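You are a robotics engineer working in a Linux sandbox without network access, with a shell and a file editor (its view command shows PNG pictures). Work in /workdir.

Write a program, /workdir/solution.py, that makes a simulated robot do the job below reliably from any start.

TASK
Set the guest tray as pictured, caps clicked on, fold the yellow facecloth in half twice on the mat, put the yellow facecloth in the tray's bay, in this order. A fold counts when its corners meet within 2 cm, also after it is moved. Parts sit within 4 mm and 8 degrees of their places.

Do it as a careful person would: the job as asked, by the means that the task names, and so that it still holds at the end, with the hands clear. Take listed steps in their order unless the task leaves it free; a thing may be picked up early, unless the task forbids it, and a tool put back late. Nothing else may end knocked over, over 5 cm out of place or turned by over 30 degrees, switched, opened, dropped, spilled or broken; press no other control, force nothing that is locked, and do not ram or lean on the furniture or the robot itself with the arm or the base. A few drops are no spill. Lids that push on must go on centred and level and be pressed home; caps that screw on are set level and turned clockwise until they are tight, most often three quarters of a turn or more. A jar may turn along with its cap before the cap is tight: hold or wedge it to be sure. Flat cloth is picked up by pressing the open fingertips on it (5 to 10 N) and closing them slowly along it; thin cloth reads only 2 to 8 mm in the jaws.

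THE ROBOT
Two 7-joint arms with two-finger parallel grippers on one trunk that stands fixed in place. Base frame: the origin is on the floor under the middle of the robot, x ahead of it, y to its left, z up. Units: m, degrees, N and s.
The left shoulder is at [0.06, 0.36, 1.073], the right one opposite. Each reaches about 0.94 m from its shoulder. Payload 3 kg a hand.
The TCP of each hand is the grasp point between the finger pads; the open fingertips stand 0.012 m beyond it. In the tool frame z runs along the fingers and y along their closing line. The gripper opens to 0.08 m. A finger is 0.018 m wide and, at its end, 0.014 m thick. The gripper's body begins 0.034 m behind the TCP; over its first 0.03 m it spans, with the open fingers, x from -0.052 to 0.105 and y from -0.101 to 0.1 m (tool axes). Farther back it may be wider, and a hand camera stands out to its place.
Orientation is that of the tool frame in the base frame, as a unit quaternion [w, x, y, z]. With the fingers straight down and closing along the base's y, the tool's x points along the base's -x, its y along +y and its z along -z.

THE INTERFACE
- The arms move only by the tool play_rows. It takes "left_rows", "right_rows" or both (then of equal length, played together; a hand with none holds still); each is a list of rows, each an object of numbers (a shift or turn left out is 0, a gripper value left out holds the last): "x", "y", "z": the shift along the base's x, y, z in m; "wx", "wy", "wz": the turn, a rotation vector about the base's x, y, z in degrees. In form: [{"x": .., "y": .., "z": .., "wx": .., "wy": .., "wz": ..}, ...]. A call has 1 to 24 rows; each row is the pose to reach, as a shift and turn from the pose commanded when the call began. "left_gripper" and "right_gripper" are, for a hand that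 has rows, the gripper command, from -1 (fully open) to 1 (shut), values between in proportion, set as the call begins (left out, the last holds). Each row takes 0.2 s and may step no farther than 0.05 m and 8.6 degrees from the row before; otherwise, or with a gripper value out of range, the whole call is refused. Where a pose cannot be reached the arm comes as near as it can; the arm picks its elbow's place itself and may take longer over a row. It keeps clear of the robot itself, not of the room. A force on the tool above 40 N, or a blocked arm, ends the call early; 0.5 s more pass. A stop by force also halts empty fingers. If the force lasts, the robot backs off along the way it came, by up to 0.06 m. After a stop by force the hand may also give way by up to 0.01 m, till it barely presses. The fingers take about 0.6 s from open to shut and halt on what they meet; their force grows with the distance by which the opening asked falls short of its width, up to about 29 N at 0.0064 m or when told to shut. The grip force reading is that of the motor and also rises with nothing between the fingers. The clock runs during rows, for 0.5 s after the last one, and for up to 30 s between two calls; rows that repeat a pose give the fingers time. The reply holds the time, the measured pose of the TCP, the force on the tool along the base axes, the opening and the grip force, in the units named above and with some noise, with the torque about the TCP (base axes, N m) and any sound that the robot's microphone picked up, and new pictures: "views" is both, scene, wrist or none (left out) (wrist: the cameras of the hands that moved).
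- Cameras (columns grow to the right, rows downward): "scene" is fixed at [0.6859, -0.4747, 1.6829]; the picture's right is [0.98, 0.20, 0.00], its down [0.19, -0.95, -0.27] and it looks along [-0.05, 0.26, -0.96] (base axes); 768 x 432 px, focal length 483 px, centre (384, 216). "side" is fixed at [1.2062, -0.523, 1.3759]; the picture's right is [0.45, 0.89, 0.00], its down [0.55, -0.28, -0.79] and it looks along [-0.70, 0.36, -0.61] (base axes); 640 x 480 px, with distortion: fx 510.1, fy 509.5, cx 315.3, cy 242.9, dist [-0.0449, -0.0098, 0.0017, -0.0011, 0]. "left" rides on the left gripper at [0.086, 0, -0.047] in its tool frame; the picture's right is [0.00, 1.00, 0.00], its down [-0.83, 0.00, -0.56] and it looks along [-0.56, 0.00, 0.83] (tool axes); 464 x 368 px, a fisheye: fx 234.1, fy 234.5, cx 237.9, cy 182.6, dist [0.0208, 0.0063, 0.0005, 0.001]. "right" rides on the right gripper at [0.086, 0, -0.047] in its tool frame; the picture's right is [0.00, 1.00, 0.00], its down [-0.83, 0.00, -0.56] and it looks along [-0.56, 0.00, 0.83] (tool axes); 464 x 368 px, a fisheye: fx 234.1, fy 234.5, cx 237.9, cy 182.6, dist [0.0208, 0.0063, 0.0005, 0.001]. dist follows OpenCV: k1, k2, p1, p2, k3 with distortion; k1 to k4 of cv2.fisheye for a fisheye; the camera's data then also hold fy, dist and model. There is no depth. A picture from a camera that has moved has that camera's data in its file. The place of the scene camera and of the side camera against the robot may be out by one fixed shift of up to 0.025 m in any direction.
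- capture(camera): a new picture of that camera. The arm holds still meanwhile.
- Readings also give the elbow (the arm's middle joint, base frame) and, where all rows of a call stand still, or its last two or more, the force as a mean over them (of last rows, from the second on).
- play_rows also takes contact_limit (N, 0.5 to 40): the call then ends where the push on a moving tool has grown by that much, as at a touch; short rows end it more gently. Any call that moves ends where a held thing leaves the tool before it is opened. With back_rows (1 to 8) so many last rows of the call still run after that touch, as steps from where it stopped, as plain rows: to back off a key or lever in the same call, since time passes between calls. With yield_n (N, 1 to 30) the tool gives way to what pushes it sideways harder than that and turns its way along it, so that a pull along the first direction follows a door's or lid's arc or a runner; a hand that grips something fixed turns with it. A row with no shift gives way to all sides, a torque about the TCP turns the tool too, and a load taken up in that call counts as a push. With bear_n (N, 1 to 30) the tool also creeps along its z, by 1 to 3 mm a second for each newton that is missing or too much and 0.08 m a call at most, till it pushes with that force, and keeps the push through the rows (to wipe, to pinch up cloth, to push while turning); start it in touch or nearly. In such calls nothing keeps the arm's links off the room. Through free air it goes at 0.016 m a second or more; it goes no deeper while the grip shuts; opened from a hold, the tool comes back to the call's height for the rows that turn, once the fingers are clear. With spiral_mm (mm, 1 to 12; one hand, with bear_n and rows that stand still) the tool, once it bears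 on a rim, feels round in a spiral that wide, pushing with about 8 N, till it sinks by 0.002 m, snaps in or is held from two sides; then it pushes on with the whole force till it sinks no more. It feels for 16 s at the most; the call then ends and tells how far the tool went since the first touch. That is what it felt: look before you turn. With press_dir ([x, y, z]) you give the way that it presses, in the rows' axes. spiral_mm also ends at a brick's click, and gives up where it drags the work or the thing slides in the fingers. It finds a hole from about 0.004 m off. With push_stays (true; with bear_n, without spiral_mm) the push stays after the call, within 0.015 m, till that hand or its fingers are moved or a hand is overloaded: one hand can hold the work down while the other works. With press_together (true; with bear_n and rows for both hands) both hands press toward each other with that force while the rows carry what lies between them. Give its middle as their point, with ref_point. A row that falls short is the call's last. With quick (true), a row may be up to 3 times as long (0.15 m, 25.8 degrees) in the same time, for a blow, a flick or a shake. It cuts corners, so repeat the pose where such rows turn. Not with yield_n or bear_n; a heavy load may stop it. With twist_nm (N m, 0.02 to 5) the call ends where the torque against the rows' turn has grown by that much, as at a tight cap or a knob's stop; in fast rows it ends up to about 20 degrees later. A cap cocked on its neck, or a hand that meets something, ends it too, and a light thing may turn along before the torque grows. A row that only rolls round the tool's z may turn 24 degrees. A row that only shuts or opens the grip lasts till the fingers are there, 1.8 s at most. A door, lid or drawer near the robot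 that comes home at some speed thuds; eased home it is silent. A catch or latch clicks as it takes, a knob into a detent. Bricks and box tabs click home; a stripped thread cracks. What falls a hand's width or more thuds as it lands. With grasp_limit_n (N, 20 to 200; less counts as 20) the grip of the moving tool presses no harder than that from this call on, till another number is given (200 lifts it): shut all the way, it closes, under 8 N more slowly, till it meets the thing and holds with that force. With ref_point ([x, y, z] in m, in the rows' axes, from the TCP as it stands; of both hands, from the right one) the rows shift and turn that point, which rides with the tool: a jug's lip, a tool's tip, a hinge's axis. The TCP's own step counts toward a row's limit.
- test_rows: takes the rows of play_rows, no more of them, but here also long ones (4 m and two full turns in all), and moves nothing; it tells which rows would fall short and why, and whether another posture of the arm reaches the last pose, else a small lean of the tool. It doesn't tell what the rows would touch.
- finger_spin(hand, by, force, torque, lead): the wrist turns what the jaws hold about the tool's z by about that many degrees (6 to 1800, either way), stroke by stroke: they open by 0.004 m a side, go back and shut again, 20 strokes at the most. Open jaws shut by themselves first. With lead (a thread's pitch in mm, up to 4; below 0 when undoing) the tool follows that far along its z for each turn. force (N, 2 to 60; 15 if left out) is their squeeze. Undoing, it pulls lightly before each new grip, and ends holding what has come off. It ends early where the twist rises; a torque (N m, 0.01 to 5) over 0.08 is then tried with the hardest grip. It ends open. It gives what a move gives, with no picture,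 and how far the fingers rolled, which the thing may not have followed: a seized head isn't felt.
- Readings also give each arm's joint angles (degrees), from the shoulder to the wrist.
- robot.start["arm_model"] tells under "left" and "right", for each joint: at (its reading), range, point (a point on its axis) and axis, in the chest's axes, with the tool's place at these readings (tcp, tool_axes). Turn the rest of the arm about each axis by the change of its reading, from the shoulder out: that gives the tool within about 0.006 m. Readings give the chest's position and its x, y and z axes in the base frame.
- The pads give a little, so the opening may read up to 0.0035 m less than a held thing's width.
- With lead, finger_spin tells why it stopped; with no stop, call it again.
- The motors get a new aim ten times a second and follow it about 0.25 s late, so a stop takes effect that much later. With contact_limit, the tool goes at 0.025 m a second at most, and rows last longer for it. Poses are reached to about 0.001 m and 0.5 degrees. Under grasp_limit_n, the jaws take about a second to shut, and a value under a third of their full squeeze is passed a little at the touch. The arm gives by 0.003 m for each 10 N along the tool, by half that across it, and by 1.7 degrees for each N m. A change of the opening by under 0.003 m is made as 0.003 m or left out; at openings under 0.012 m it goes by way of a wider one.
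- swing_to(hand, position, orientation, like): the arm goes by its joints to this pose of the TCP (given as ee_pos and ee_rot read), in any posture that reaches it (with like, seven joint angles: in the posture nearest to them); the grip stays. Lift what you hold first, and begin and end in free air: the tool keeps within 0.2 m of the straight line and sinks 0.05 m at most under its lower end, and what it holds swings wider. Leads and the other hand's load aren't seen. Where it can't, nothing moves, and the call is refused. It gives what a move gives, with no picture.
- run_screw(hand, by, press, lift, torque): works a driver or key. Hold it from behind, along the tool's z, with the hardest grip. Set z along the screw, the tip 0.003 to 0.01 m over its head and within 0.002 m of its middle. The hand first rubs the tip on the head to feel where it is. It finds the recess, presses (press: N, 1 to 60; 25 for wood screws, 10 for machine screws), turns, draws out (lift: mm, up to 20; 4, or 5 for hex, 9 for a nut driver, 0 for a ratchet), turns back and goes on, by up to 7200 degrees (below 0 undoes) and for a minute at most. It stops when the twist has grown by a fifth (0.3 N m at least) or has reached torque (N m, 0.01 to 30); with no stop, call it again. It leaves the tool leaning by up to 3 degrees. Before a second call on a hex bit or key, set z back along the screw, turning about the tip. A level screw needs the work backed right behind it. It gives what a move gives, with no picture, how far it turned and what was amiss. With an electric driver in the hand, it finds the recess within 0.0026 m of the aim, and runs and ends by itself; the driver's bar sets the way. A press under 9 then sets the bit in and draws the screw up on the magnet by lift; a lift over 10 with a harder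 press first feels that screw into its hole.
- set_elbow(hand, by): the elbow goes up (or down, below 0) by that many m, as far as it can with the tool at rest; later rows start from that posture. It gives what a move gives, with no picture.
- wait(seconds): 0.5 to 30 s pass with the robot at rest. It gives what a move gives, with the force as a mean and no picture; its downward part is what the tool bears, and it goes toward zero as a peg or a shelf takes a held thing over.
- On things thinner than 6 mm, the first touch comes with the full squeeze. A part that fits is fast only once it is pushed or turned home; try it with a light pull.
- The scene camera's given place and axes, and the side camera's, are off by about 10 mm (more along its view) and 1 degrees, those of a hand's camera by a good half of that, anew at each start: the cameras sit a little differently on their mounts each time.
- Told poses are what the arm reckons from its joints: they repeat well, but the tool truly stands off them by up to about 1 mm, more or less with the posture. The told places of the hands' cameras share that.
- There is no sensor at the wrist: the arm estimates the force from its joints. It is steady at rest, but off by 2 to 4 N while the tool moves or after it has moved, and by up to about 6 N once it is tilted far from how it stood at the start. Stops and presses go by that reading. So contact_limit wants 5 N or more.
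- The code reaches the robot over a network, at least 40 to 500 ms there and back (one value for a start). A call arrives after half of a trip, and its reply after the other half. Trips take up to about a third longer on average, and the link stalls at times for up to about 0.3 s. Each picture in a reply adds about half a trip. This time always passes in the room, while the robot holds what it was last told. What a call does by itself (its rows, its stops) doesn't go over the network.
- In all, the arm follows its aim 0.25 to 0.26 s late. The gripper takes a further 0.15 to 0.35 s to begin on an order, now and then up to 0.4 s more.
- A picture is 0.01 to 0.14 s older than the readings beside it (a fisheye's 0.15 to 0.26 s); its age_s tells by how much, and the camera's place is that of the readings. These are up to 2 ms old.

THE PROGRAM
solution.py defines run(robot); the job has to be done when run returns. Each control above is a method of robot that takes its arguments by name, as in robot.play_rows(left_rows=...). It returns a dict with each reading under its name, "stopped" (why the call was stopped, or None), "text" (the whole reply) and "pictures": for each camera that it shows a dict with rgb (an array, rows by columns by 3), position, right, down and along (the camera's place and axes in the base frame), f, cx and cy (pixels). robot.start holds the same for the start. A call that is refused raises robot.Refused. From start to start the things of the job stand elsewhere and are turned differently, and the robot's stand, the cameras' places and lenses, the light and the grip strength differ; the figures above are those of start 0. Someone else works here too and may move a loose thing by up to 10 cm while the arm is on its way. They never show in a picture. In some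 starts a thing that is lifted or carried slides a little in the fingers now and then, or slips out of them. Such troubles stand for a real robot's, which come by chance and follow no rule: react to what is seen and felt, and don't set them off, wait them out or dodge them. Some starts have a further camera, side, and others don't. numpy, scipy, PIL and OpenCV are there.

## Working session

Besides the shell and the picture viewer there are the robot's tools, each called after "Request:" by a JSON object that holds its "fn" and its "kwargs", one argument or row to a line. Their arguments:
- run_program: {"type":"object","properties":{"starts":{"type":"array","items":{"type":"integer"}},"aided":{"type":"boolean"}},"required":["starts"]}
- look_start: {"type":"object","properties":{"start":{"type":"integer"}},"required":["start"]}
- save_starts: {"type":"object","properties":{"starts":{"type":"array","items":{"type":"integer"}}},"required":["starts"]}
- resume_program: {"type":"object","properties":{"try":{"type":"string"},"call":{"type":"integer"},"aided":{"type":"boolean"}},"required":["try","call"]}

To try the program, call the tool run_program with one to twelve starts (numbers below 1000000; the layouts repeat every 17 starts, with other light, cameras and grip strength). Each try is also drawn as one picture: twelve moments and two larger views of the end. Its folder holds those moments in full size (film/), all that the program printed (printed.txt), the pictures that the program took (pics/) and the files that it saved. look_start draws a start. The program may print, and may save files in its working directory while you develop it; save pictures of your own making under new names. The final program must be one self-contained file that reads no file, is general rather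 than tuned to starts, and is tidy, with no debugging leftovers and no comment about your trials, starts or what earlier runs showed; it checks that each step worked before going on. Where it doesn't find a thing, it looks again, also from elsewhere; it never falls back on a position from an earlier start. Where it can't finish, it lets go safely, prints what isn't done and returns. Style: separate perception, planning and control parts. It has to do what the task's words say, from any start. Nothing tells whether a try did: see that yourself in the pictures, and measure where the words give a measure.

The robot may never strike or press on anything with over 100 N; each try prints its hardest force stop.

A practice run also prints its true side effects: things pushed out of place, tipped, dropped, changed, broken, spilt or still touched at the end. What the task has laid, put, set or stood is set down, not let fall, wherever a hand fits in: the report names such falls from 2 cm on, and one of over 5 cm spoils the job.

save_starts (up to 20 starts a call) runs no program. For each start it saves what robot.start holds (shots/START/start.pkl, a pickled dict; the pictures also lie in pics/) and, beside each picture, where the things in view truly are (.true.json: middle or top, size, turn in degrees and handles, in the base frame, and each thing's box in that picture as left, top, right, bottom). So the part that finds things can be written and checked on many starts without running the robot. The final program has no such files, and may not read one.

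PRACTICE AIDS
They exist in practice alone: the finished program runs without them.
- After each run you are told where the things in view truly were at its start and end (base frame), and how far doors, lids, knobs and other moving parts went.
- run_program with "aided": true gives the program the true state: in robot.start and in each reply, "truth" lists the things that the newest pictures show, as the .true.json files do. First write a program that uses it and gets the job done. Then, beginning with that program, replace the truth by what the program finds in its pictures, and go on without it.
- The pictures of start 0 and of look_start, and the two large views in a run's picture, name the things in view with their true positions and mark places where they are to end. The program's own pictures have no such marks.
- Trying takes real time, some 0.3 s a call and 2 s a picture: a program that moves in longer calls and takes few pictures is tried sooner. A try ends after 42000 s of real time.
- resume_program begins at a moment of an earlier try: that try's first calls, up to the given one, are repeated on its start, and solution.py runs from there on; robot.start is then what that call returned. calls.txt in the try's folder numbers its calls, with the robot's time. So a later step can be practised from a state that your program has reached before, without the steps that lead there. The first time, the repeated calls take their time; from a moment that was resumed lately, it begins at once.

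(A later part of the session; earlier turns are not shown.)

```bash
cd /workdir && cat src/e_plan.py
```

```text
# ======================================================================================
# Planning: reach, clearance and grasps
# ======================================================================================

FULL_OPENING, FINGERTIP, HOVER = 0.08, 0.012, 0.08
CAMERA_IN_HAND, CAMERA_ALONG = np.array([0.086, 0.0, -0.047]), np.array([-0.563, 0.0, 0.826])
WRIST_BEHIND, WRIST_ASIDE, WRIST_RADIUS = 0.207, 0.088, 0.07
CRAMPED_STRETCH, LEAST_STRETCH, EASY_STRETCH, FULL_STRETCH = 0.25, 0.38, 0.71, 0.7185
WRIST_TURN, WORKING_TURN = (-100.0, 198.0), 45.0
HANDED = {"left": -1, "right": 1}
LANE_EDGE = -0.018
BOARD = np.array([[x, BOARD_FOOT + s * np.sin(np.radians(BOARD_LEAN)), s * np.cos(np.radians(BOARD_LEAN))]
                  for x in np.linspace(*BOARD_SPAN, 24) for s in np.linspace(0, BOARD_LENGTH, 33)])


def viewpoint(xy, height, yaw, pitch):
    """The hand pose whose camera looks at a spot on the table from that height."""
    axes = Frame.of_hand(pose((0, 0), 0, yaw, pitch)).axes
    along = axes @ CAMERA_ALONG
    position = np.array([*xy, 0]) + along * height / along[2] - axes @ CAMERA_IN_HAND
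    return pose(position, position[2], yaw, pitch)


def overhead(xy, height, yaw):
    """A hand pose whose camera is straight above a spot."""
    return viewpoint(xy + height / 4 * direction(yaw), height, yaw, -20)


@dataclass
class Arm:
    """Where an arm can take its hand."""
    shoulder: np.ndarray
    side: str = "right"

    def outward(self, point):
        return heading(point[:2] - self.shoulder[:2])

    def wrist(self, hand_pose):
        hand = Frame.of_hand(hand_pose)
        toward = hand.local(self.shoulder)[:2]
        return hand([*toward * WRIST_ASIDE / length(toward), -WRIST_BEHIND])

    def bulk(self, hand_pose):
        """Points round the hand's body and its wrist."""
        body = [resample(rectangle(0.08, 0.101, z, (0.028, 0)), 0.03) for z in (-0.034, -0.07, -0.11)]
        return np.vstack([Frame.of_hand(hand_pose)(np.vstack(body)), self.wrist(hand_pose) + circle(WRIST_RADIUS, 0, count=12)])

    def stretch(self, hand_pose):
        return length(self.wrist(hand_pose) - self.shoulder)

    def wound(self, hand_pose):
        """The same pose with its yaw in the wrist's range, or None if the wrist cannot turn there."""
        low, high = sorted(HANDED[self.side] * np.array(WRIST_TURN))
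        turn = wrap(hand_pose[3] - self.outward(hand_pose), (low + high) / 2)
        if not low <= turn <= high:
            return None
        return np.array([*hand_pose[:3], self.outward(hand_pose) + turn, *hand_pose[4:]])

    def looking_at(self, xy, height, turn, pitch):
        """A viewpoint with the hand turned by that much from outward, or less if that would cramp the arm."""
        for turn in np.linspace(turn, 0, 10):
            hand_pose = viewpoint(xy, height, self.outward(np.array(xy)) + turn, pitch)
            if self.stretch(hand_pose) > LEAST_STRETCH:
                break
        return self.within_reach(hand_pose)

    def eased(self, hand_pose):
        """The pose, leaning toward the shoulder or away from it if the arm would be cramped or stretched."""
        way = direction(self.outward(hand_pose) - hand_pose[3])
        lean = np.array([0, 0, 0, 0, *way]) * (-1 if self.stretch(hand_pose) < LEAST_STRETCH else 1)
        for degrees in range(0, 40, 2):
            if CRAMPED_STRETCH < self.stretch(hand_pose + degrees * lean) < EASY_STRETCH - 0.02:
                break
        return hand_pose + degrees * lean

    def within_reach(self, hand_pose):
        """The pose, drawn in toward the shoulder if the arm is too short for it, or eased if the arm would be cramped."""
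        if self.stretch(hand_pose) < CRAMPED_STRETCH:
            return self.eased(hand_pose)
        inward = pose(-0.005 * direction(self.outward(hand_pose)), 0, 0)
        while self.stretch(hand_pose) > FULL_STRETCH:
            hand_pose = hand_pose + inward
        return hand_pose


def hand_boxes(opening):
    """The hand as boxes (low corner, high corner) in the tool frame, with y folded over."""
    gap = opening / 2
    return np.array([[[-0.009, gap, -0.004], [0.009, gap + 0.014, FINGERTIP]],
                     [[-0.01, gap, -0.012], [0.01, gap + 0.02, -0.004]],
                     [[-0.01, gap, -0.034], [0.01, gap + 0.027, -0.012]],
                     [[-0.052, 0.0, -0.11], [0.105, 0.101, -0.034]],
                     [[-0.06, 0.0, -0.26], [0.06, 0.06, -0.11]]])


def clearance(arm, hand_pose, opening, points):
    """The gap between the hand or wrist and the nearest of the points; negative where they overlap."""
    if not len(points):
        return np.inf
    local = Frame.of_hand(hand_pose).local(points)
    local[:, 1] = np.abs(local[:, 1])
    boxes = hand_boxes(opening)[:, :, None]
    hand = np.maximum(boxes[:, 0] - local, local - boxes[:, 1]).max(axis=2).min()
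    return min(hand, np.linalg.norm(points - arm.wrist(hand_pose), axis=1).min() - WRIST_RADIUS)


def hand_corners(hand_pose, opening):
    """The corners of the hand's boxes, a row of them for each box."""
    corners = [list(product(box[:, 0], [*box[:, 1], *-box[:, 1]], box[:, 2])) for box in hand_boxes(opening)]
    return Frame.of_hand(hand_pose)(corners)


def fixtures(scene):
    return np.vstack([BOARD, scene.tray(np.vstack(TRAY_RIMS)), scene.clutter])


def obstacles(scene, without=()):
    parts = [frame(part.shape.skin) for part, frame in scene.frames().items() if part not in without]
    return np.vstack([fixtures(scene), *parts])


@dataclass(frozen=True, eq=False)
class Grasp:
    """A way to hold a part: the hand's pose in the part's frame, and the jaws' opening and final width.

    A fitting grasp leaves the part free to go into its place in the tray. A grasp for a part that
    has fallen over names the pitch of the hand at which to put it down again.
    """
    pose: np.ndarray
    opening: float
    width: float
    fitting: bool
    cost: float = 0.0
    skew: float = 0.0
    end_pitch: float = None

    def on(self, frame, shut=False):
        return (frame @ Frame.of_hand(self.pose + [0, 0, 0, 0 if shut else self.skew, 0, 0])).hand_pose(0)

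    def held(self):
        """The part's frame in the tool frame."""
        return Frame.of_hand(self.pose).inverse()


GRIP_HEIGHT = {BOTTLE: 0.055, CAP: 0.0165, POT: 0.036, LID: 0.017, DISH: 0.0245, REST: 0.0185, SOAP: 0.0185}

# For a fallen part: where on its axis to hold it (to stand it up, not below the first spot), how far the hand
# may lean as it puts it down, and from what tilt the part comes to stand by itself.
RIGHTING = {BOTTLE: ((0.055, 0.078, 0.035, 0.018), -80, 10), POT: ((0.036, 0.016), -62, 28),
            CAP: ((0.0085,), -52, 38), LID: ((0.011,), -75, 45)}


def upright_grasps(shape):
    """Grasps from straight above, as (spot, height, yaw, width, margins of the opening, fitting)."""
    height = GRIP_HEIGHT[shape]
    if shape.is_round:
        return [((0, 0), height, yaw, 2 * shape.radius, (0.022, 0.012), True) for yaw in range(0, 360, 15)]
    long, short = shape.half
    grasps = []
    for turn in (0, 180):
        grasps.append(((0, 0), height, 90 + turn, 2 * long, (0.016, 0.009), True))
        grasps.append(((0, 0), height, turn, 2 * short, (0.022, 0.009), True))
        grasps.append(((0, 0), 0.0155, 90 + turn, 2 * long, (0.016, 0.009), False))
        for x in (0.0, 0.012 - long, long - 0.012):
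            grasps.append(((x, 0), 0.0155, turn, 2 * short, (0.022, 0.009), False))
            if shape.hollow:
                grasps += [((0.75 * x, side * (short - 0.0015)), 0.0215, turn, 0.003, (0.014, 0.009), False) for side in (-1, 1)]
    return grasps


def righting_grasps(shape):
    """Grasps of a round part that lies on its side or its head: to stand it up, or else to lay it down in a handier way."""
    heights, steepest, settles = RIGHTING[shape]
    pitches, grasps = (-166, -159, -150, -130, -105, -90, -80, -70, -57, 70, 90), []
    for height, pitch, yaw, short, margin in product(heights, pitches, range(0, 360, 20), (0.004, 0.008, 0.014), (0.026, 0.012)):
        stands = -pitch <= settles - steepest and pitch < 0 and height >= heights[0]
        end_pitch = max(pitch if stands else pitch - 90 * np.sign(pitch), steepest)
        level = shape.height - min(height, heights[0]) if pitch < -120 else height
        spot, width = Frame.of_hand(pose((0, 0), level, yaw, pitch))([0, 0, -short]), shape.width_at(level)
        cost = (3 + abs(pitch + 65) / 10 if stands else 11 + 2 * (pitch < -160)) + 200 * short - 40 * margin + 4 * (height > heights[0])
        grasps.append(Grasp(pose(spot, spot[2], yaw, pitch), width + margin, width, False, cost, 0.0, end_pitch))
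    return grasps


def grasps_of(shape):
    """All grasps of a shape: also leaning ones, which reach farther, and skewed ones, which turn it as they shut."""
    grasps = righting_grasps(shape) if shape.is_round else []
    for spot, height, yaw, width, margins, fitting in upright_grasps(shape):
        for pitch in (0, -15, -25, -35, -45, 15):
            leaning = pose(spot, height, yaw, pitch)
            leaning = raised(leaning, max(0.0015 - hand_corners(leaning, 0)[0, :, 2].min(), 0))
            if hand_corners(leaning, 0)[3, :, 2].min() < 0.004:
                continue
            cost = abs(pitch) / 15 + 40 * length(spot) + 0.3 * (fitting and not shape.is_round)
            grasps += [Grasp(leaning, min(width + margin, 0.08), width, fitting and not pitch, cost + 0.7 * k)
                       for k, margin in enumerate(margins)]
            if shape is REST and pitch < 0:
                grasps += [Grasp(leaning, min(width + 0.03, 0.08), width, False, cost + 3, skew) for skew in (-18, 18)]
    return grasps


GRASPS = {shape: grasps_of(shape) for shape in GRIP_HEIGHT}


@dataclass
class Move:
    """Take a part with a grasp and put it at a frame: into its place, or aside."""
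    part: Part
    grasp: Grasp
    goal: Frame
    final: bool


class Planner:
    """Chooses grasps, places to put things and routes for one arm."""

    def __init__(self, scene, arm):
        self.scene, self.arm = scene, arm
        self.misses = defaultdict(list)

    def strain(self, hand_pose, opening, points, least=0.0015):
        """The cost of a hand pose: higher when it is tight or stretched, infinite when it will not do."""
        hand_pose = self.arm.wound(hand_pose)
        if hand_pose is None or not CRAMPED_STRETCH - 0.02 < (stretch := self.arm.stretch(hand_pose)) < FULL_STRETCH:
            return np.inf
        gap = clearance(self.arm, hand_pose, opening, points)
        if gap < least:
            return np.inf
        turn = abs(hand_pose[3] - self.arm.outward(hand_pose) - WORKING_TURN)
        return 200 * max(0.009 - gap, 0) + 400 * max(stretch - EASY_STRETCH, 0) + turn / 150

    def _over_ground(self, hand_pose, opening):
        corners = hand_corners(hand_pose, opening).reshape(-1, 3)
        return (corners[:, 2] - self.scene.support(corners[:, :2])).min()

    def _best_goal(self, grasp, goals, points, least):
        costs = [self.strain(grasp.on(goal, shut=True), grasp.width + 0.007, points, least) for goal in goals]
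        return min(costs), goals[int(np.argmin(costs))]

    def _picks(self, part, grasps, points):
        """The grasps that can be made where the part stands, the easiest first.

        Those are preferred that have a free view of it, keep off the cloth and have not missed it there before.
        """
        frame, picks = self.scene.frames()[part], []
        for grasp in grasps:
            lean = 180 - (frame @ Frame.of_hand(grasp.pose)).tilt
            misses = sum(length(xy - frame.xy) < 0.01 for xy in self.misses.get(grasp, ()))
            if misses > grasp.fitting or lean > 48 or self._over_ground(hand_pose := grasp.on(frame), grasp.opening) < 0.0003:
                continue
            if np.isfinite(cost := grasp.cost + self.strain(hand_pose, grasp.opening, points)):
                camera = Frame.of_hand(raised(hand_pose, HOVER))(CAMERA_IN_HAND)
                hidden = distance_to_segment(points, frame([0, 0, part.shape.height]), camera).min() < 0.012
                snags = clearance(self.arm, hand_pose, grasp.opening, self.scene.cloth * [1, 1, 0.2]) < 0.006
                picks.append((cost + 2 * hidden + 6 * snags + abs(hand_pose[5]) / 12 + 3 * misses, grasp))
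        return sorted(picks, key=lambda pick: pick[0])

    def _placing(self, part, grasp):
        """The cost of putting a part into its place with a grasp, and the easiest frame for that."""
        place = self.scene.place_of(part)
        goals = [place @ Frame.level(0, 0, 0, yaw) for yaw in (range(0, 360, 15) if part.shape.is_round else (0, 180))]
        return self._best_goal(grasp, goals, obstacles(self.scene, [part, part.base]), -0.001)

    def into_place(self, part):
        """Moves that take the part straight to its place, the easiest first."""
        moves = []
        for cost, grasp in self._picks(part, [grasp for grasp in GRASPS[part.shape] if grasp.fitting], obstacles(self.scene, [part]))[:6]:
            extra, goal = self._placing(part, grasp)
            if np.isfinite(extra):
                moves.append((cost + extra, Move(part, grasp, goal, True)))
        return [move for _, move in sorted(moves, key=lambda entry: entry[0])]

    def toward_place(self, part):
        """Moves that take the part to its place, or else to a spot where it can be held fit for that, or else make room for it."""
        return self.into_place(part) or self.aside(part) or self.unblock(part)

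    def free_spots(self, part, near, keep_out):
        """Spots on the table or in the tray's bay with room all round, the nearest first."""
        points = np.vstack([obstacles(self.scene, [part])[len(BOARD):], self.scene.cloth])[::3, :2]
        on_table = Chart((0.2, TABLE_FRONT + 0.07), (0.5, 0.1), 0.02).xy.reshape(-1, 2)
        in_bay = self.scene.tray(with_height(Chart((-0.04, -0.04), (0.05, 0.05), 0.04).xy.reshape(-1, 2), 0))[:, :2]
        spots = [xy for xy in [*on_table[~self.scene.over_tray(on_table, 0.03)], *in_bay]
                 if not keep_out(xy) and self.arm.stretch(pose(xy, 0.02, 0)) < EASY_STRETCH - 0.04]
        room = [np.linalg.norm(points - xy, axis=1).min() - part.shape.radius for xy in spots]
        costs = [length(xy - near) + 6 * max(0.055 - gap, 0) + 0.2 * self.scene.over_tray(xy) for xy, gap in zip(spots, room)]
        return [spots[k] for k in np.argsort(costs) if room[k] > 0.012]

    def _rests(self, part, grasp, frame, xy):
        """Frames in which a part that is taken from that frame may be put down on a spot."""
        ground = self.scene.support(xy)
        if grasp.end_pitch is None:
            yaws = frame.yaw + np.array([0, -30, 30, -90, 90]) if part.shape.is_round else wrap(np.array([0, 90]), frame.yaw, 180)
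            return [Frame.level(*xy, ground, yaw) for yaw in yaws]
        rests = []
        for turn in (175, 195, 150, 125, 100):
            hand_pose = pose(xy, 0, self.arm.outward(xy) + turn, grasp.end_pitch)
            lowest = min((Frame.of_hand(hand_pose) @ grasp.held())(part.shape.skin)[:, 2].min(),
                         hand_corners(hand_pose, grasp.opening)[..., 2].min() - 0.005)
            rests.append(Frame.of_hand(raised(hand_pose, ground - lowest)) @ grasp.held())
        return rests

    def resting(self, part, grasp, frame, keep_out=lambda xy: False):
        """The move that puts a held part from that frame on a free spot where it can be gripped fit for its place, or None."""
        points = obstacles(self.scene, [part])
        fitting = [other for other in GRASPS[part.shape] if other.fitting and (part.shape.is_round or np.isfinite(self._placing(part, other)[0]))]
        for xy in self.free_spots(part, frame.xy, keep_out)[::2]:
            cost, goal = self._best_goal(grasp, self._rests(part, grasp, frame, xy), points, 0.004)
            upright = Frame.level(*xy, self.scene.support(xy), goal.yaw)
            if np.isfinite(cost) and any(self.strain(other.on(upright), other.opening, points, 0.006) < 2 for other in fitting):
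                return Move(part, grasp, goal, False)
        return None

    def aside(self, part, keep_out=lambda xy: False):
        """Moves that put the part on a free spot in easy reach."""
        picks = self._picks(part, GRASPS[part.shape], obstacles(self.scene, [part]))[:4]
        return [move for _, grasp in picks if (move := self.resting(part, grasp, self.scene.frames()[part], keep_out))]

    def unblock(self, part):
        """Moves that put aside another part which is in the way of taking this one."""
        laden = [other.base for other in self.scene.placed]
        others = {other: frame(other.shape.skin) for other, frame in self.scene.frames().items()
                  if other is not part and (other in self.scene.loose or (other.shape is BOTTLE and other not in laden))}
        choices = []
        for cost, grasp in self._picks(part, GRASPS[part.shape], obstacles(self.scene, [part, *others]))[:40]:
            hand_pose = grasp.on(self.scene.loose[part])
            blockers = [other for other, skin in others.items() if clearance(self.arm, hand_pose, grasp.opening, skin) < 0.002]
            choices.append((cost + 4 * len(blockers), blockers))
        near = self.scene.loose[part].xy
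        for _, blockers in sorted(choices, key=lambda choice: choice[0]):
            for other in blockers:
                if moves := self.aside(other, lambda xy: length(xy - near) < 0.16 or (abs(xy[1] - near[1]) < 0.09 and near[0] > 0.3)):
                    return moves
        return []

    def route(self, start, goal, opening, load=None):
        """A way up, across and down. With a load (part, frame in the tool) it goes round things and stays as low as it can."""
        points = np.vstack([obstacles(self.scene), self.scene.cloth])
        corners = [start, self._detour(start, goal, points, load[0].shape.radius), goal] if load else [start, goal]
        way = [start] + [step for a, b in zip(corners, corners[1:]) for step in line(a, b, 2 * steps_between(a, b, 0.024 if load else 0.036))]
        lowest = min(start[2], goal[2], 0.02) if load else max(start[2], goal[2])
        heights = [next((z for z in np.arange(lowest, 0.5, 0.006) if self._passes(at_height(step, z), opening, points, load)), 0.5)
                   for step in way]
        heights[0], heights[-1] = max(heights[0], min(start[2], goal[2])), max(heights[-1], goal[2])
        heights = ndimage.maximum_filter1d(heights, 5 if load else 2 * len(way))
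        route = [at_height(step, z) for step, z in zip(way[::2], heights[::2])]
        route[:1] = line(start, route[0], steps_between(start, route[0], 0.024)) * bool(abs(heights[0] - start[2]) > 0.001)
        return [self.arm.within_reach(step) for step in route] + [goal] * bool(heights[-1] > goal[2])

    def _detour(self, start, goal, points, radius):
        """The pose by which a load of that radius passes over the least."""
        chart = Chart((-0.2, -0.25), (0.7, 0.25), 0.005)
        cells = np.round((points[:, :2] - chart.low) / chart.cell).astype(int).clip(0, np.array(chart.xy.shape[1::-1]) - 1)
        heights = np.zeros(chart.xy.shape[:2], np.float32)
        np.maximum.at(heights, (cells[:, 1], cells[:, 0]), points[:, 2])
        heights = cv2.dilate(heights, disc(round((radius + 0.01) / chart.cell)))
        spots = np.vstack([(start + goal)[:2] / 2, Chart((0.0, -0.12), (0.5, 0.13), 0.02).xy.reshape(-1, 2)])
        reach = max(length((end - [*self.arm.shoulder, 0, 0, 0])[:2]) for end in (start, goal))
        spots = spots[np.linalg.norm(spots - self.arm.shoulder[:2], axis=1) <= max(reach, 0.72)]
        costs, legs = 0, []
        for end in (start[:2], goal[:2]):
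            legs.append(np.linalg.norm(spots - end, axis=1) + 1e-6)
            cells = (np.linspace(end, spots, 40) - chart.low) / chart.cell
            costs += legs[-1] * (0.02 + ndimage.map_coordinates(heights, cells.T[::-1], order=0).mean(axis=1))
        best = np.argmin(costs)
        between = start + (goal - start) * legs[0][best] / (legs[0][best] + legs[1][best])
        return np.array([*spots[best], *between[2:]])

    def _passes(self, hand_pose, opening, points, load):
        hand_pose = self.arm.within_reach(hand_pose)
        if load:
            skin = (Frame.of_hand(hand_pose) @ load[1])(load[0].shape.skin)
            middle = skin[:, :2].mean(0)
            near = np.linalg.norm(points[:, :2] - middle, axis=1) < np.linalg.norm(skin[:, :2] - middle, axis=1).max() + 0.008
            below = points[near, 2].max(initial=float(self.scene.support(middle)))
            if skin[:, 2].min() < below + 0.014 or self._over_ground(hand_pose, opening) < 0.01:
                return False
        return clearance(self.arm, hand_pose, opening, points) > 0.004

    def parking(self, cloth):
        """Where to take a heap with that footprint, and where to leave it clear of the tray's lane."""
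        middle = cloth.mean(0)
        yaw = wrap(heading(np.linalg.svd(cloth - middle, full_matrices=False)[2][0]), 0, 180)
        local = Frame.level(*middle, 0, yaw).local(np.column_stack([cloth, 0 * cloth[:, 0]]))
        waist = np.array([0, np.median(local[np.abs(local[:, 0]) < 0.02, 1]), 0])
        parts = np.array([frame.xy for frame in self.scene.loose.values()] + [[1.0, 0.0]])

        def cost(goal):
            xy = goal(local - waist)[:, :2]
            crowding = max(0.05 - np.linalg.norm(xy[:, None] - parts, axis=2).min(), 0)
            return (3 * max(xy[:, 1].max() - LANE_EDGE + 0.02, 0) + 3 * crowding + max(TABLE_FRONT - xy[:, 1].min(), 0)
                    + max(TABLE_END - xy[:, 0].min(), 0) + 0.1 * length(goal.xy - [-0.02, -0.1]))

        goals = [Frame.level(x, y, 0, turn) for x in np.arange(-0.08, 0.01, 0.01) for y in np.arange(-0.14, -0.07, 0.01)
                 for turn in range(-20, 21, 5)]
        return Frame.level(*middle, 0, yaw) @ Frame.level(*waist, 0), min(goals, key=cost)
```

```bash
cd /workdir && cat src/f_rig.py src/j_run.py ed.py
```

```text
# ======================================================================================
# Control: the arms
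# ======================================================================================

ROWS_PER_CALL, ARM_GIVE = 20, 0.0003


class Rig:
    """Both arms and the cameras, addressed in the bench frame."""

    def __init__(self, robot):
        self.robot = robot
        self.reading = robot.start
        self.bench = Frame.level(0, 0, 0, 0)
        self.mounts, self.greys = {}, {}
        self.snaps = 0
        self._aims = {}

    def shoulder(self, side):
        chest = Frame(np.array(self.reading["chest position"]), np.array(self.reading["chest axes"]).T)
        return self.bench.local(chest(self.robot.start["arm_model"][side]["point"][0]))

    def frame(self, side):
        w, x, y, z = self.reading[side + "_ee_rot"]
        axes = Rotation.from_quat([x, y, z, w]).as_matrix()
        return self.bench.inverse() @ Frame(np.array(self.reading[side + "_ee_pos"]), axes)

    def pose(self, side):
        """The measured pose, its yaw unwound as far as the wrist is."""
        frame = self.frame(side)
        outward = heading(frame.origin - self.shoulder(side))
        return frame.hand_pose(outward - HANDED[side] * self.reading[side + "_joint angles"][6])

    def width(self, side):
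        return self.reading[side + "_gripper_width"]

    def holds_something(self, side):
        return self.width(side) > 0.001 and self.reading[side + "_finger_force"] > 10

    def force(self, side):
        return np.array(self.reading[side + "_force"]) @ self.bench.axes

    def look(self, camera):
        picture = self.robot.capture(camera=camera)["pictures"][camera]
        return View(picture, self.bench, self.mounts.get(camera), self.greys.get(camera))

    def _aim(self, side):
        """The frame that the hand was last told to take, in the bench frame."""
        return self.bench.inverse() @ self._aims[side] if side in self._aims else self.frame(side)

    def _rows(self, side, poses):
        """The poses as shifts and turns from the hand's aim; turns run on beyond half a circle."""
        rows, first, turn = [], self._aim(side), np.zeros(3)
        for goal in map(Frame.of_hand, poses):
            short = Rotation.from_matrix(goal.axes @ first.axes.T).as_rotvec(degrees=True)
            turn = min((short, short * (1 - 360 / max(length(short), 1e-9))), key=lambda way: length(way - turn))
            values = [*self.bench.axes @ (goal.origin - first.origin), *self.bench.axes @ turn]
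            rows.append(dict(zip(("x", "y", "z", "wx", "wy", "wz"), map(float, values))))
        return rows

    def _call(self, paths, **arguments):
        """One call of rows; a hand that ends far from its aim is reckoned from where it stands."""
        self.reading = self.robot.play_rows(**{side + "_rows": self._rows(side, path) for side, path in paths.items()}, **arguments)
        stopped = self.reading["stopped"] or ("out of reach" if "out of reach" in self.reading["text"] else None)
        self.snaps += any(entry.startswith("heard") and ("snap" in entry or "click" in entry)
                          for entry in self.reading["text"].splitlines())
        for side, path in paths.items():
            aim = Frame.of_hand(path[-1])
            miss = aim.inverse() @ self.frame(side)
            MISS(side, self.frame(side).origin - aim.origin, np.degrees(Rotation.from_matrix(miss.axes).as_rotvec()))
            self._aims[side] = self.bench @ aim
            if stopped or length(miss.origin) > 0.0025 or Rotation.from_matrix(miss.axes).magnitude() > 0.025:
                del self._aims[side]
        return stopped

    def can(self, routes):
        """Whether the hands named can go through these poses together."""
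        rows = {side + "_rows": self._rows(side, line(self.pose(side), route[0], 4) + route[1:]) for side, route in routes.items()}
        try:
            return "fall short" not in self.robot.test_rows(**rows)["text"]
        except self.robot.Refused:
            return False

    def play(self, paths, openings=None, **options):
        """Run a list of poses for each hand named, one pose a row. Returns why it stopped, or None."""
        count = len(next(iter(paths.values())))
        size = int(np.ceil(count / np.ceil(count / ROWS_PER_CALL)))
        grips = {side + "_gripper": float(np.clip(1 - 2 * opening / FULL_OPENING, -1, 1)) for side, opening in (openings or {}).items()}
        for first in range(0, count, size):
            if stopped := self._call({side: path[first:first + size] for side, path in paths.items()}, **grips, **options):
                return stopped
        return None

    def move_both(self, routes, openings=None, step=0.04, hold=0, **options):
        """Take each hand named along straight legs through its poses, all in step."""
        now = {side: self.pose(side) for side in routes}
        paths = {side: [] for side in routes}
        for leg in zip(*routes.values()):
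            count = max(steps_between(now[side], goal, step) for side, goal in zip(routes, leg))
            for side, goal in zip(routes, leg):
                paths[side] += line(now[side], goal, count)
                now[side] = goal
        return self.play({side: path + [path[-1]] * hold for side, path in paths.items()}, openings, **options)

    def move(self, side, *route, opening=None, **options):
        return self.move_both({side: route}, None if opening is None else {side: opening}, **options)

    def stay(self, sides, rows, opening=None, **options):
        """Hold the pose for some rows, to work the fingers or to press."""
        openings = None if opening is None else {side: opening for side in sides}
        return self.play({side: [self._aim(side).hand_pose(0)] * rows for side in sides}, openings, **options)

    def ease(self, lifts):
        """Raise the aims of the hands by so much, which first takes their push off."""
        if any(lifts.values()):
            self.play({side: [raised(self._aim(side).hand_pose(0), lift)] for side, lift in lifts.items()})

    def bear(self, sides, depth, press):
        """Creep down, by about that depth, until the fingertips rest on something with that force."""
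        for rows in (5 + int(depth / 0.004), 4, 4, 4, 4, 4):
            heights = [self.pose(side)[2] for side in sides]
            if self.stay(sides, rows, bear_n=press) or np.allclose([self.pose(side)[2] for side in sides], heights, atol=0.001):
                return

    def grip(self, sides, opening=0.0, **options):
        """Work the fingers and wait until they have come to rest."""
        self.stay(sides, 5, opening, **options)
        for _ in range(3):
            before = [self.width(side) for side in sides]
            if all(abs(width - opening) < 0.002 and opening for width in before):
                break
            self.stay(sides, 1, **options)
            if np.allclose([self.width(side) for side in sides], before, atol=0.0005):
                break

    def is_twisted(self, side):
        """Whether the arm has drifted far out of its natural, elbow-up posture."""
        joints = self.reading[side + "_joint angles"]
        return abs(joints[2]) > 55 or abs(joints[4]) > 120

    def swing(self, side, hand_pose):
        """Go by the joints to a pose in free air, ending in the natural posture."""
        outward, goal = heading(hand_pose[:2] - self.shoulder(side)[:2]), self.bench @ Frame.of_hand(hand_pose)
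        x, y, z, w = Rotation.from_matrix(goal.axes).as_quat()
        like = [HANDED[side] * wrap(outward + self.bench.yaw), 10, 0, 120, 0, 50, HANDED[side] * (outward - hand_pose[3])]
        with suppress(self.robot.Refused):
            self.reading = self.robot.swing_to(hand=side, position=goal.origin.tolist(), orientation=[w, x, y, z], like=like)
            self._aims.pop(side, None)

    def straighten(self, side):
        """Bring the elbow back up where it has drifted aside, into the other arm's way."""
        if abs(self.reading[side + "_joint angles"][2]) > 10:
            NOTE("straighten", side, self.reading[side + "_joint angles"])
            self.swing(side, self.pose(side))
            NOTE("straightened", side, self.reading[side + "_joint angles"])

    def untwist(self, side):
        """Rise into free air and swing back to the natural posture."""
        now = self.pose(side)
        self.move(side, Arm(self.shoulder(side), side).within_reach(at_height(now, max(now[2], 0.25))))
        outward = heading(now[:2] - self.shoulder(side)[:2])
        xy = self.shoulder(side)[:2] + 0.55 * direction(outward)
        self.swing(side, pose(xy, max(now[2], 0.32), wrap(now[3], outward + HANDED[side] * 50)))


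# ======================================================================================
# The whole job
# ======================================================================================

def withdraw(rig):
    """Lower whatever a hand still holds until it touches, let go and take both hands clear."""
    for side in HANDED:
        if rig.holds_something(side):
            rig.move(side, at_height(rig.pose(side), 0.03), step=0.02, contact_limit=7)
            rig.grip([side], min(rig.width(side) + 0.02, FULL_OPENING))
        rig.move(side, Arm(rig.shoulder(side), side).within_reach(at_height(rig.pose(side), max(rig.pose(side)[2], 0.22))))


def run(robot):
    rig = Rig(robot)
    HOOK(rig)
    to_do = ["set the tray", "fold the facecloth and put it in the bay"]
    try:
        find_mat(rig)
        rest_left_arm(rig)
        calibrate_hand_camera(rig)
        worker = Worker(rig)
        to_do[:1] = [f"put the {part.name} in its place" for part in TraySetter(worker).set_tray()]
        STAGE("tray")
        Folder(worker).fold_and_stow()
        to_do.pop()
    except (Trouble, robot.Refused) as trouble:
        print(f"Stopped: {trouble}.")
    withdraw(rig)
    print(f"Not done: {'; '.join(to_do)}." if to_do else "The tray is set and the folded facecloth lies in its bay.")
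def sub(f,*pairs):
    f='/workdir/src/'+f if '/' not in f else f
    s=open(f).read()
    for a,b in zip(pairs[::2],pairs[1::2]):
        assert a in s,(f,a); s=s.replace(a,b)
    open(f,'w').write(s)
def between(f,a,b,new):
    f='/workdir/src/'+f if '/' not in f else f
    s=open(f).read(); i=s.index(a); j=s.index(b,i+1) if b else len(s)
    open(f,'w').write(s[:i]+new+s[j:])
```

```bash
cd /workdir && cat src/i_cloth.py
```

```text
# ======================================================================================
# The job: spreading and folding the cloth
# ======================================================================================

EMPTY_WIDTH, CLOTH_GRIP = 0.0015, 29
PINCH_DRAG = np.array([[0.011, -0.003], [0.011, 0.002]])
SLIDE_PRESS, SLIDES = 6, 2
ROUNDS, LENIENCE, OVERHANG = 16, 0.0001, 0.0065


class Folder:
    """Opens the heap of cloth out on the mat, folds it twice and lays it in the bay."""

    def __init__(self, worker):
        self.worker, self.rig, self.scene = worker, worker.rig, worker.scene
        self.planner = ClothPlanner(self.scene, {side: Arm(self.rig.shoulder(side), side) for side in HANDED}, left_rest(self.rig))
        self.lenience, self.corners = 0.0, []

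    def follow(self, stations, **options):
        """Take the hands through the stations. Returns why they stopped, or None."""
        return self.rig.move_both(self.planner.routes(stations), **options)

    def can(self, poses, stations):
        """Whether the hands can get to a pinch and go on through these stations."""
        stations = self.planner.approach(poses) + stations
        return self.planner.is_clear(stations) and self.rig.can(self.planner.routes(stations))

    def look(self, spot=LAY_TO[:2] + [0.09, 0], height=0.35, yaw=None, z=0.009):
        """The whole cloth, from straight above that spot or else from higher up."""
        for spot, height, yaw in ((spot, height, yaw), (spot, 0.42, None), ((0.15, -0.03), 0.42, 10), ((-0.05, -0.1), 0.42, 130)):
            yaw = self.worker.arm.outward(np.array(spot)) + 50 if yaw is None else yaw
            view = self.worker.look_overhead(spot, height, yaw)
            if self.scene.see_cloth(view) and (sight := ClothSight(view, z)).is_whole():
                return sight
        raise Trouble("the cloth was not found")

    def pinch(self, poses, nip, above=0.004):
        """Come down to just above the poses, press the open fingertips on the cloth and shut them.

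        Returns False if the way was blocked.
        """
        over = self.planner.routes(self.planner.approach(poses)[:-1])
        if self.worker.go(over["right"][0], nip.opening):
            return False
        if len(poses) == 2:
            self.rig.straighten("right")
        if ((len(poses) == 2 and self.rig.move("left", over["left"][-1], opening=nip.opening))
                or self.rig.move_both({side: [at_height(poses[side], 0.085)] for side in poses})
                or self.rig.move_both({side: [raised(poses[side], above)] for side in poses}, step=0.015)):
            return False
        self.press_and_shut(poses, above + nip.layers * 0.004, nip)
        return True

    def press_and_shut(self, sides, depth, nip):
        self.rig.bear(sides, depth, nip.press)
        if nip.sweep:
            start = self.worker.pose
            end = start + pose(nip.sweep * direction(start[3] + 90 * np.sign(start[5])), 0, 0)
            self.rig.play({HAND: line(start, end, 4)}, {HAND: 0.0}, bear_n=nip.press, grasp_limit_n=CLOTH_GRIP)
        if nip.hover:
            self.rig.ease({side: max(nip.hover - self.ground_gap(side, nip.opening), 0) for side in sides})
            self.rig.grip(sides, grasp_limit_n=CLOTH_GRIP)
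        else:
            self.rig.stay(sides, 4 if nip.sweep else 8, 0.0, bear_n=nip.press, grasp_limit_n=CLOTH_GRIP)
            self.rig.stay(sides, 1)
        NOTE("pinched", *[(side, self.rig.width(side), round(float(self.rig.pose(side)[2]), 4)) for side in sides])

    def ground_gap(self, side, opening):
        """How far the fingertips would stay off the mat or the table if the cloth did not bear them up."""
        tips = hand_corners(self.rig.pose(side), opening)[0]
        return tips[:, 2].min() - self.scene.ground(tips[:, :2]).max() - ARM_GIVE * max(self.rig.force(side)[2], 0)

    def pinch_again(self, poses, toward):
        """Let the hands that caught nothing pinch once more: wider, harder and a little nearer to a spot."""
        empty = [side for side in poses if not self.holds([side])]
        inward = {side: poses[side] + pose(0.007 * direction(heading(toward - poses[side][:2])), 0, 0) for side in empty}
        if not self.rig.move_both({side: [at_height(poses[side], 0.04), at_height(inward[side], 0.036)] for side in empty},
                                  {side: BUNCH.opening for side in empty}, hold=2):
            self.press_and_shut(empty, 0.02, BUNCH)

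    def holds(self, sides):
        return all(EMPTY_WIDTH < self.rig.width(side) < 0.03 for side in sides)

    def release(self, sides, way=None):
        """Let go and rise. Drawing the fingers off toward a heading unrolls the pinched hem."""
        self.rig.grip(sides, 0.03 if way is not None else 0.06)
        stations = [{side: self.rig.pose(side) for side in sides}]
        if way is not None:
            stations = [{side: now + pose(0.035 * direction(way), 0.008, 0) for side, now in stations[0].items()}]
        self.follow(stations + [{side: raised(now, 0.05) for side, now in stations[0].items()}], step=0.02)
        if len(sides) == 2:
            self.follow([{side: at_height(now, OVER_BOARD) for side, now in stations[0].items()}])
            rest_left_arm(self.rig)

    def spread(self):
        """Hang the cloth up and lay it down again until it lies flat. Returns how it is seen then."""
        released = None
        for attempt in range(30):
            NOTE("look", attempt)
            sight = self.look()
            CLOTH("sight", sight)
            if sight.is_flat(np.clip(0.0015 * (attempt - 7), 0, 0.015)) and box_distance(*sight.corners.T, MAT_HALF).max() < 0.015:
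                if (plan := self.planner.folding(sight, FIRST_FOLD)) and self.can(*plan):
                    return sight
                NOTE("flat but no fold", plan is None)
            released = self.open_out(sight, self.planner.opening_grips(sight, min(0.03 * attempt, 0.4), released))
        raise Trouble("the cloth would not lie flat")

    def open_out(self, sight, grips):
        """Take the first grip that the arms can manage, hang the cloth from it and lay it down across the mat.

        Returns the spots where two hands let go of it, or None.
        """
        poses = next((poses for poses in grips[:25] if self.can(poses, self.planner.hanging(poses))), None)
        if poses is None:
            return self.fetch(sight)
        NOTE("grip", *[(side, p.round(3).tolist()) for side, p in poses.items()])
        NOTE("rank", [g is poses for g in grips].index(True))
        if self.pinch(poses, LOOSE_TIP, 0.027) and not self.holds(poses):
            self.pinch_again(poses, sight.outline.mean(0))
        if not self.holds(poses):
            self.release(poses)
            return None
        self.follow(self.planner.hanging(poses))
        span = self.stretch() if len(poses) == 2 else None
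        CLOTH("hang")
        self.follow(self.planner.laying(span), step=0.03)
        released = {side: self.rig.pose(side)[:2] for side in poses}
        self.release(poses, 180 if span else heading(np.subtract(LAY_TO_ONE, LAY_FROM_ONE)))
        return released if span else None

    def fetch(self, sight):
        """Take the cloth by its middle and put it on the middle of the mat."""
        plan = self.planner.fetching(self.look(sight.middle, 0.3))
        if plan is None:
            raise Trouble("the cloth is out of reach")
        poses, stations = plan
        if self.pinch(poses, BUNCH, 0.025) and self.holds(poses):
            self.follow(stations, step=0.03)
        self.release(poses)

    def stretch(self):
        """Draw the hands apart until the cloth between them is taut. Returns the span at which it just sags."""
        def span():
            return length((self.rig.pose("left") - self.rig.pose("right"))[:2])

        self.follow(self.planner.stretching(span() + 0.004), step=0.004)
        self.follow(self.planner.stretching(EDGE_SPAN), step=0.005, contact_limit=6)
        NOTE("span", span(), self.rig.width("left"), self.rig.width("right"))
        return span() - 0.005

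    def fold(self, sight, fold, unders, anchors=None):
        """Carry the flap over onto the corners that stay under it, and square it up. Returns how the cloth is seen then, or None."""
        plan = self.planner.folding(sight, fold, anchors)
        if plan is None or not self.can(*plan):
            NOTE("no fold plan", plan is None)
            return None
        poses, arc = plan
        CLOTH("before")
        carried = self.pinch(poses, fold.nip) and self.holds(poses) and not self.follow(arc, step=0.02, hold=1)
        self.release(poses, fold.way if carried else None)
        return self.square_up(fold.stack, fold.way, sight.edges(fold.way)[1].mean(0), unders)

    def fold_twice(self, sight):
        """Fold the flat cloth, then lay the one pile of corners on the other. Returns how the cloth is seen then, or None.

        The top corner must not overhang those under it: towing adds to that, and it would not show in the bay.
        """
        if sight := self.fold(sight, FIRST_FOLD, (sight.edges(FIRST_FOLD.way)[1] + PINCH_DRAG)[:, None]):
            staying, going = (corner.stacked for corner in self.corners)
            sight = self.fold(sight, SECOND_FOLD, [staying], (going.mean(0), staying.mean(0)))
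        return sight if sight and self.corners[0].overhang < OVERHANG else None

    def inspect(self, stack, way, edge, unders):
        """Find the corners of the stack. Returns how it is seen, or None if the cloth is not folded so."""
        z = (stack.ground + 2 * stack.surface) / 3
        edge = edge + 0.035 * np.mean([direction(way + turn) for turn in stack.aims], axis=0)
        NOTE("inspect", stack.layers)
        behind = self.look(edge - 0.12 * direction(way), 0.27, way + 180, z) if unders is None else None
        sight = self.look(edge + 0.012 * direction(way), 0.27, way + 180, z)
        if not sight.is_folded(stack, way):
            return None
        self.corners = []
        for k, turn in enumerate(stack.aims):
            spot = sight.edges(way)[1][int(turn < 0)] + 0.028 * direction(way + turn / 2)
            self.worker.go(self.planner.close_look(spot, way + 180), FULL_OPENING)
            self.corners.append(corner := sight.corner(way, turn, self.worker.look()))
            corner.under = behind.bottom(corner) if behind else unders[k]
        return sight

    def square_up(self, stack, way, edge, unders=None):
        """Slide the top layer until the corners meet. The open edge lies about there, facing toward a heading.

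        The corners that lie under the flap may be known. Returns how the cloth is seen then, or None if sliding does not help.
        """
        for slides_left in range(SLIDES, -1, -1):
            sight = self.inspect(stack, way, edge, unders)
            CLOTH("stack", sight, self, stack, way)
            slides = list(stack.slides(self.corners)) if sight and slides_left else []
            if not slides:
                break
            for spot, shift in slides:
                self.slide(spot, shift, stack.surface)
        return sight if sight and max(corner.gap for corner in self.corners) < stack.fair + self.lenience else None

    def slide(self, xy, shift, surface):
        """Draw the top layer along under the shut fingertips."""
        hand_pose = self.planner.pinch(HAND, [pose(xy, surface + 0.008, yaw) for yaw in range(0, 360, 30)])[1]
        if hand_pose is None or self.worker.go(raised(hand_pose, 0.05), 0.0):
            return
        self.rig.move(HAND, raised(hand_pose, 0.002), step=0.012)
        self.rig.bear([HAND], 0.002, SLIDE_PRESS)
        NOTE("slide", shift, self.worker.pose[2] - surface, self.rig.force(HAND))
        self.rig.move(HAND, self.worker.pose + pose(shift, 0, 0), step=0.003, hold=1, bear_n=SLIDE_PRESS)
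        self.worker.rise(0.04)

    def stow(self, sight):
        """Lay the folded cloth into the bay. Tells whether it lies there with its corners together."""
        plan = self.planner.stowing(sight)
        if plan is None or not self.can(*plan):
            NOTE("no stow plan", plan is None)
            return False
        poses, stations = plan
        carried = self.pinch(poses, FOUR_LAYERS) and self.holds(poses) and not self.follow(stations, step=0.015)
        self.release(poses)
        sight = carried and self.square_up(STOWED, self.scene.tray.yaw + 180, self.scene.tray([-0.055, 0.01, 0])[:2])
        if sight:
            outline = self.scene.tray.local(np.column_stack([sight.outline, np.zeros(len(sight.outline))]))
            NOTE("in bay", outline.min(0), outline.max(0))
        return bool(sight) and np.abs(outline[:, :2]).max() < TRAY_HALF_WIDTH + 0.003

    def fold_and_stow(self):
        """Do both folds and stow the cloth, beginning afresh whenever a step has spoilt it."""
        for self.lenience in LENIENCE * np.arange(ROUNDS):
            NOTE("round")
            sight = self.fold_twice(self.spread())
            if sight and self.stow(sight):
                return
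        raise Trouble("the cloth is not folded and in the bay")
```

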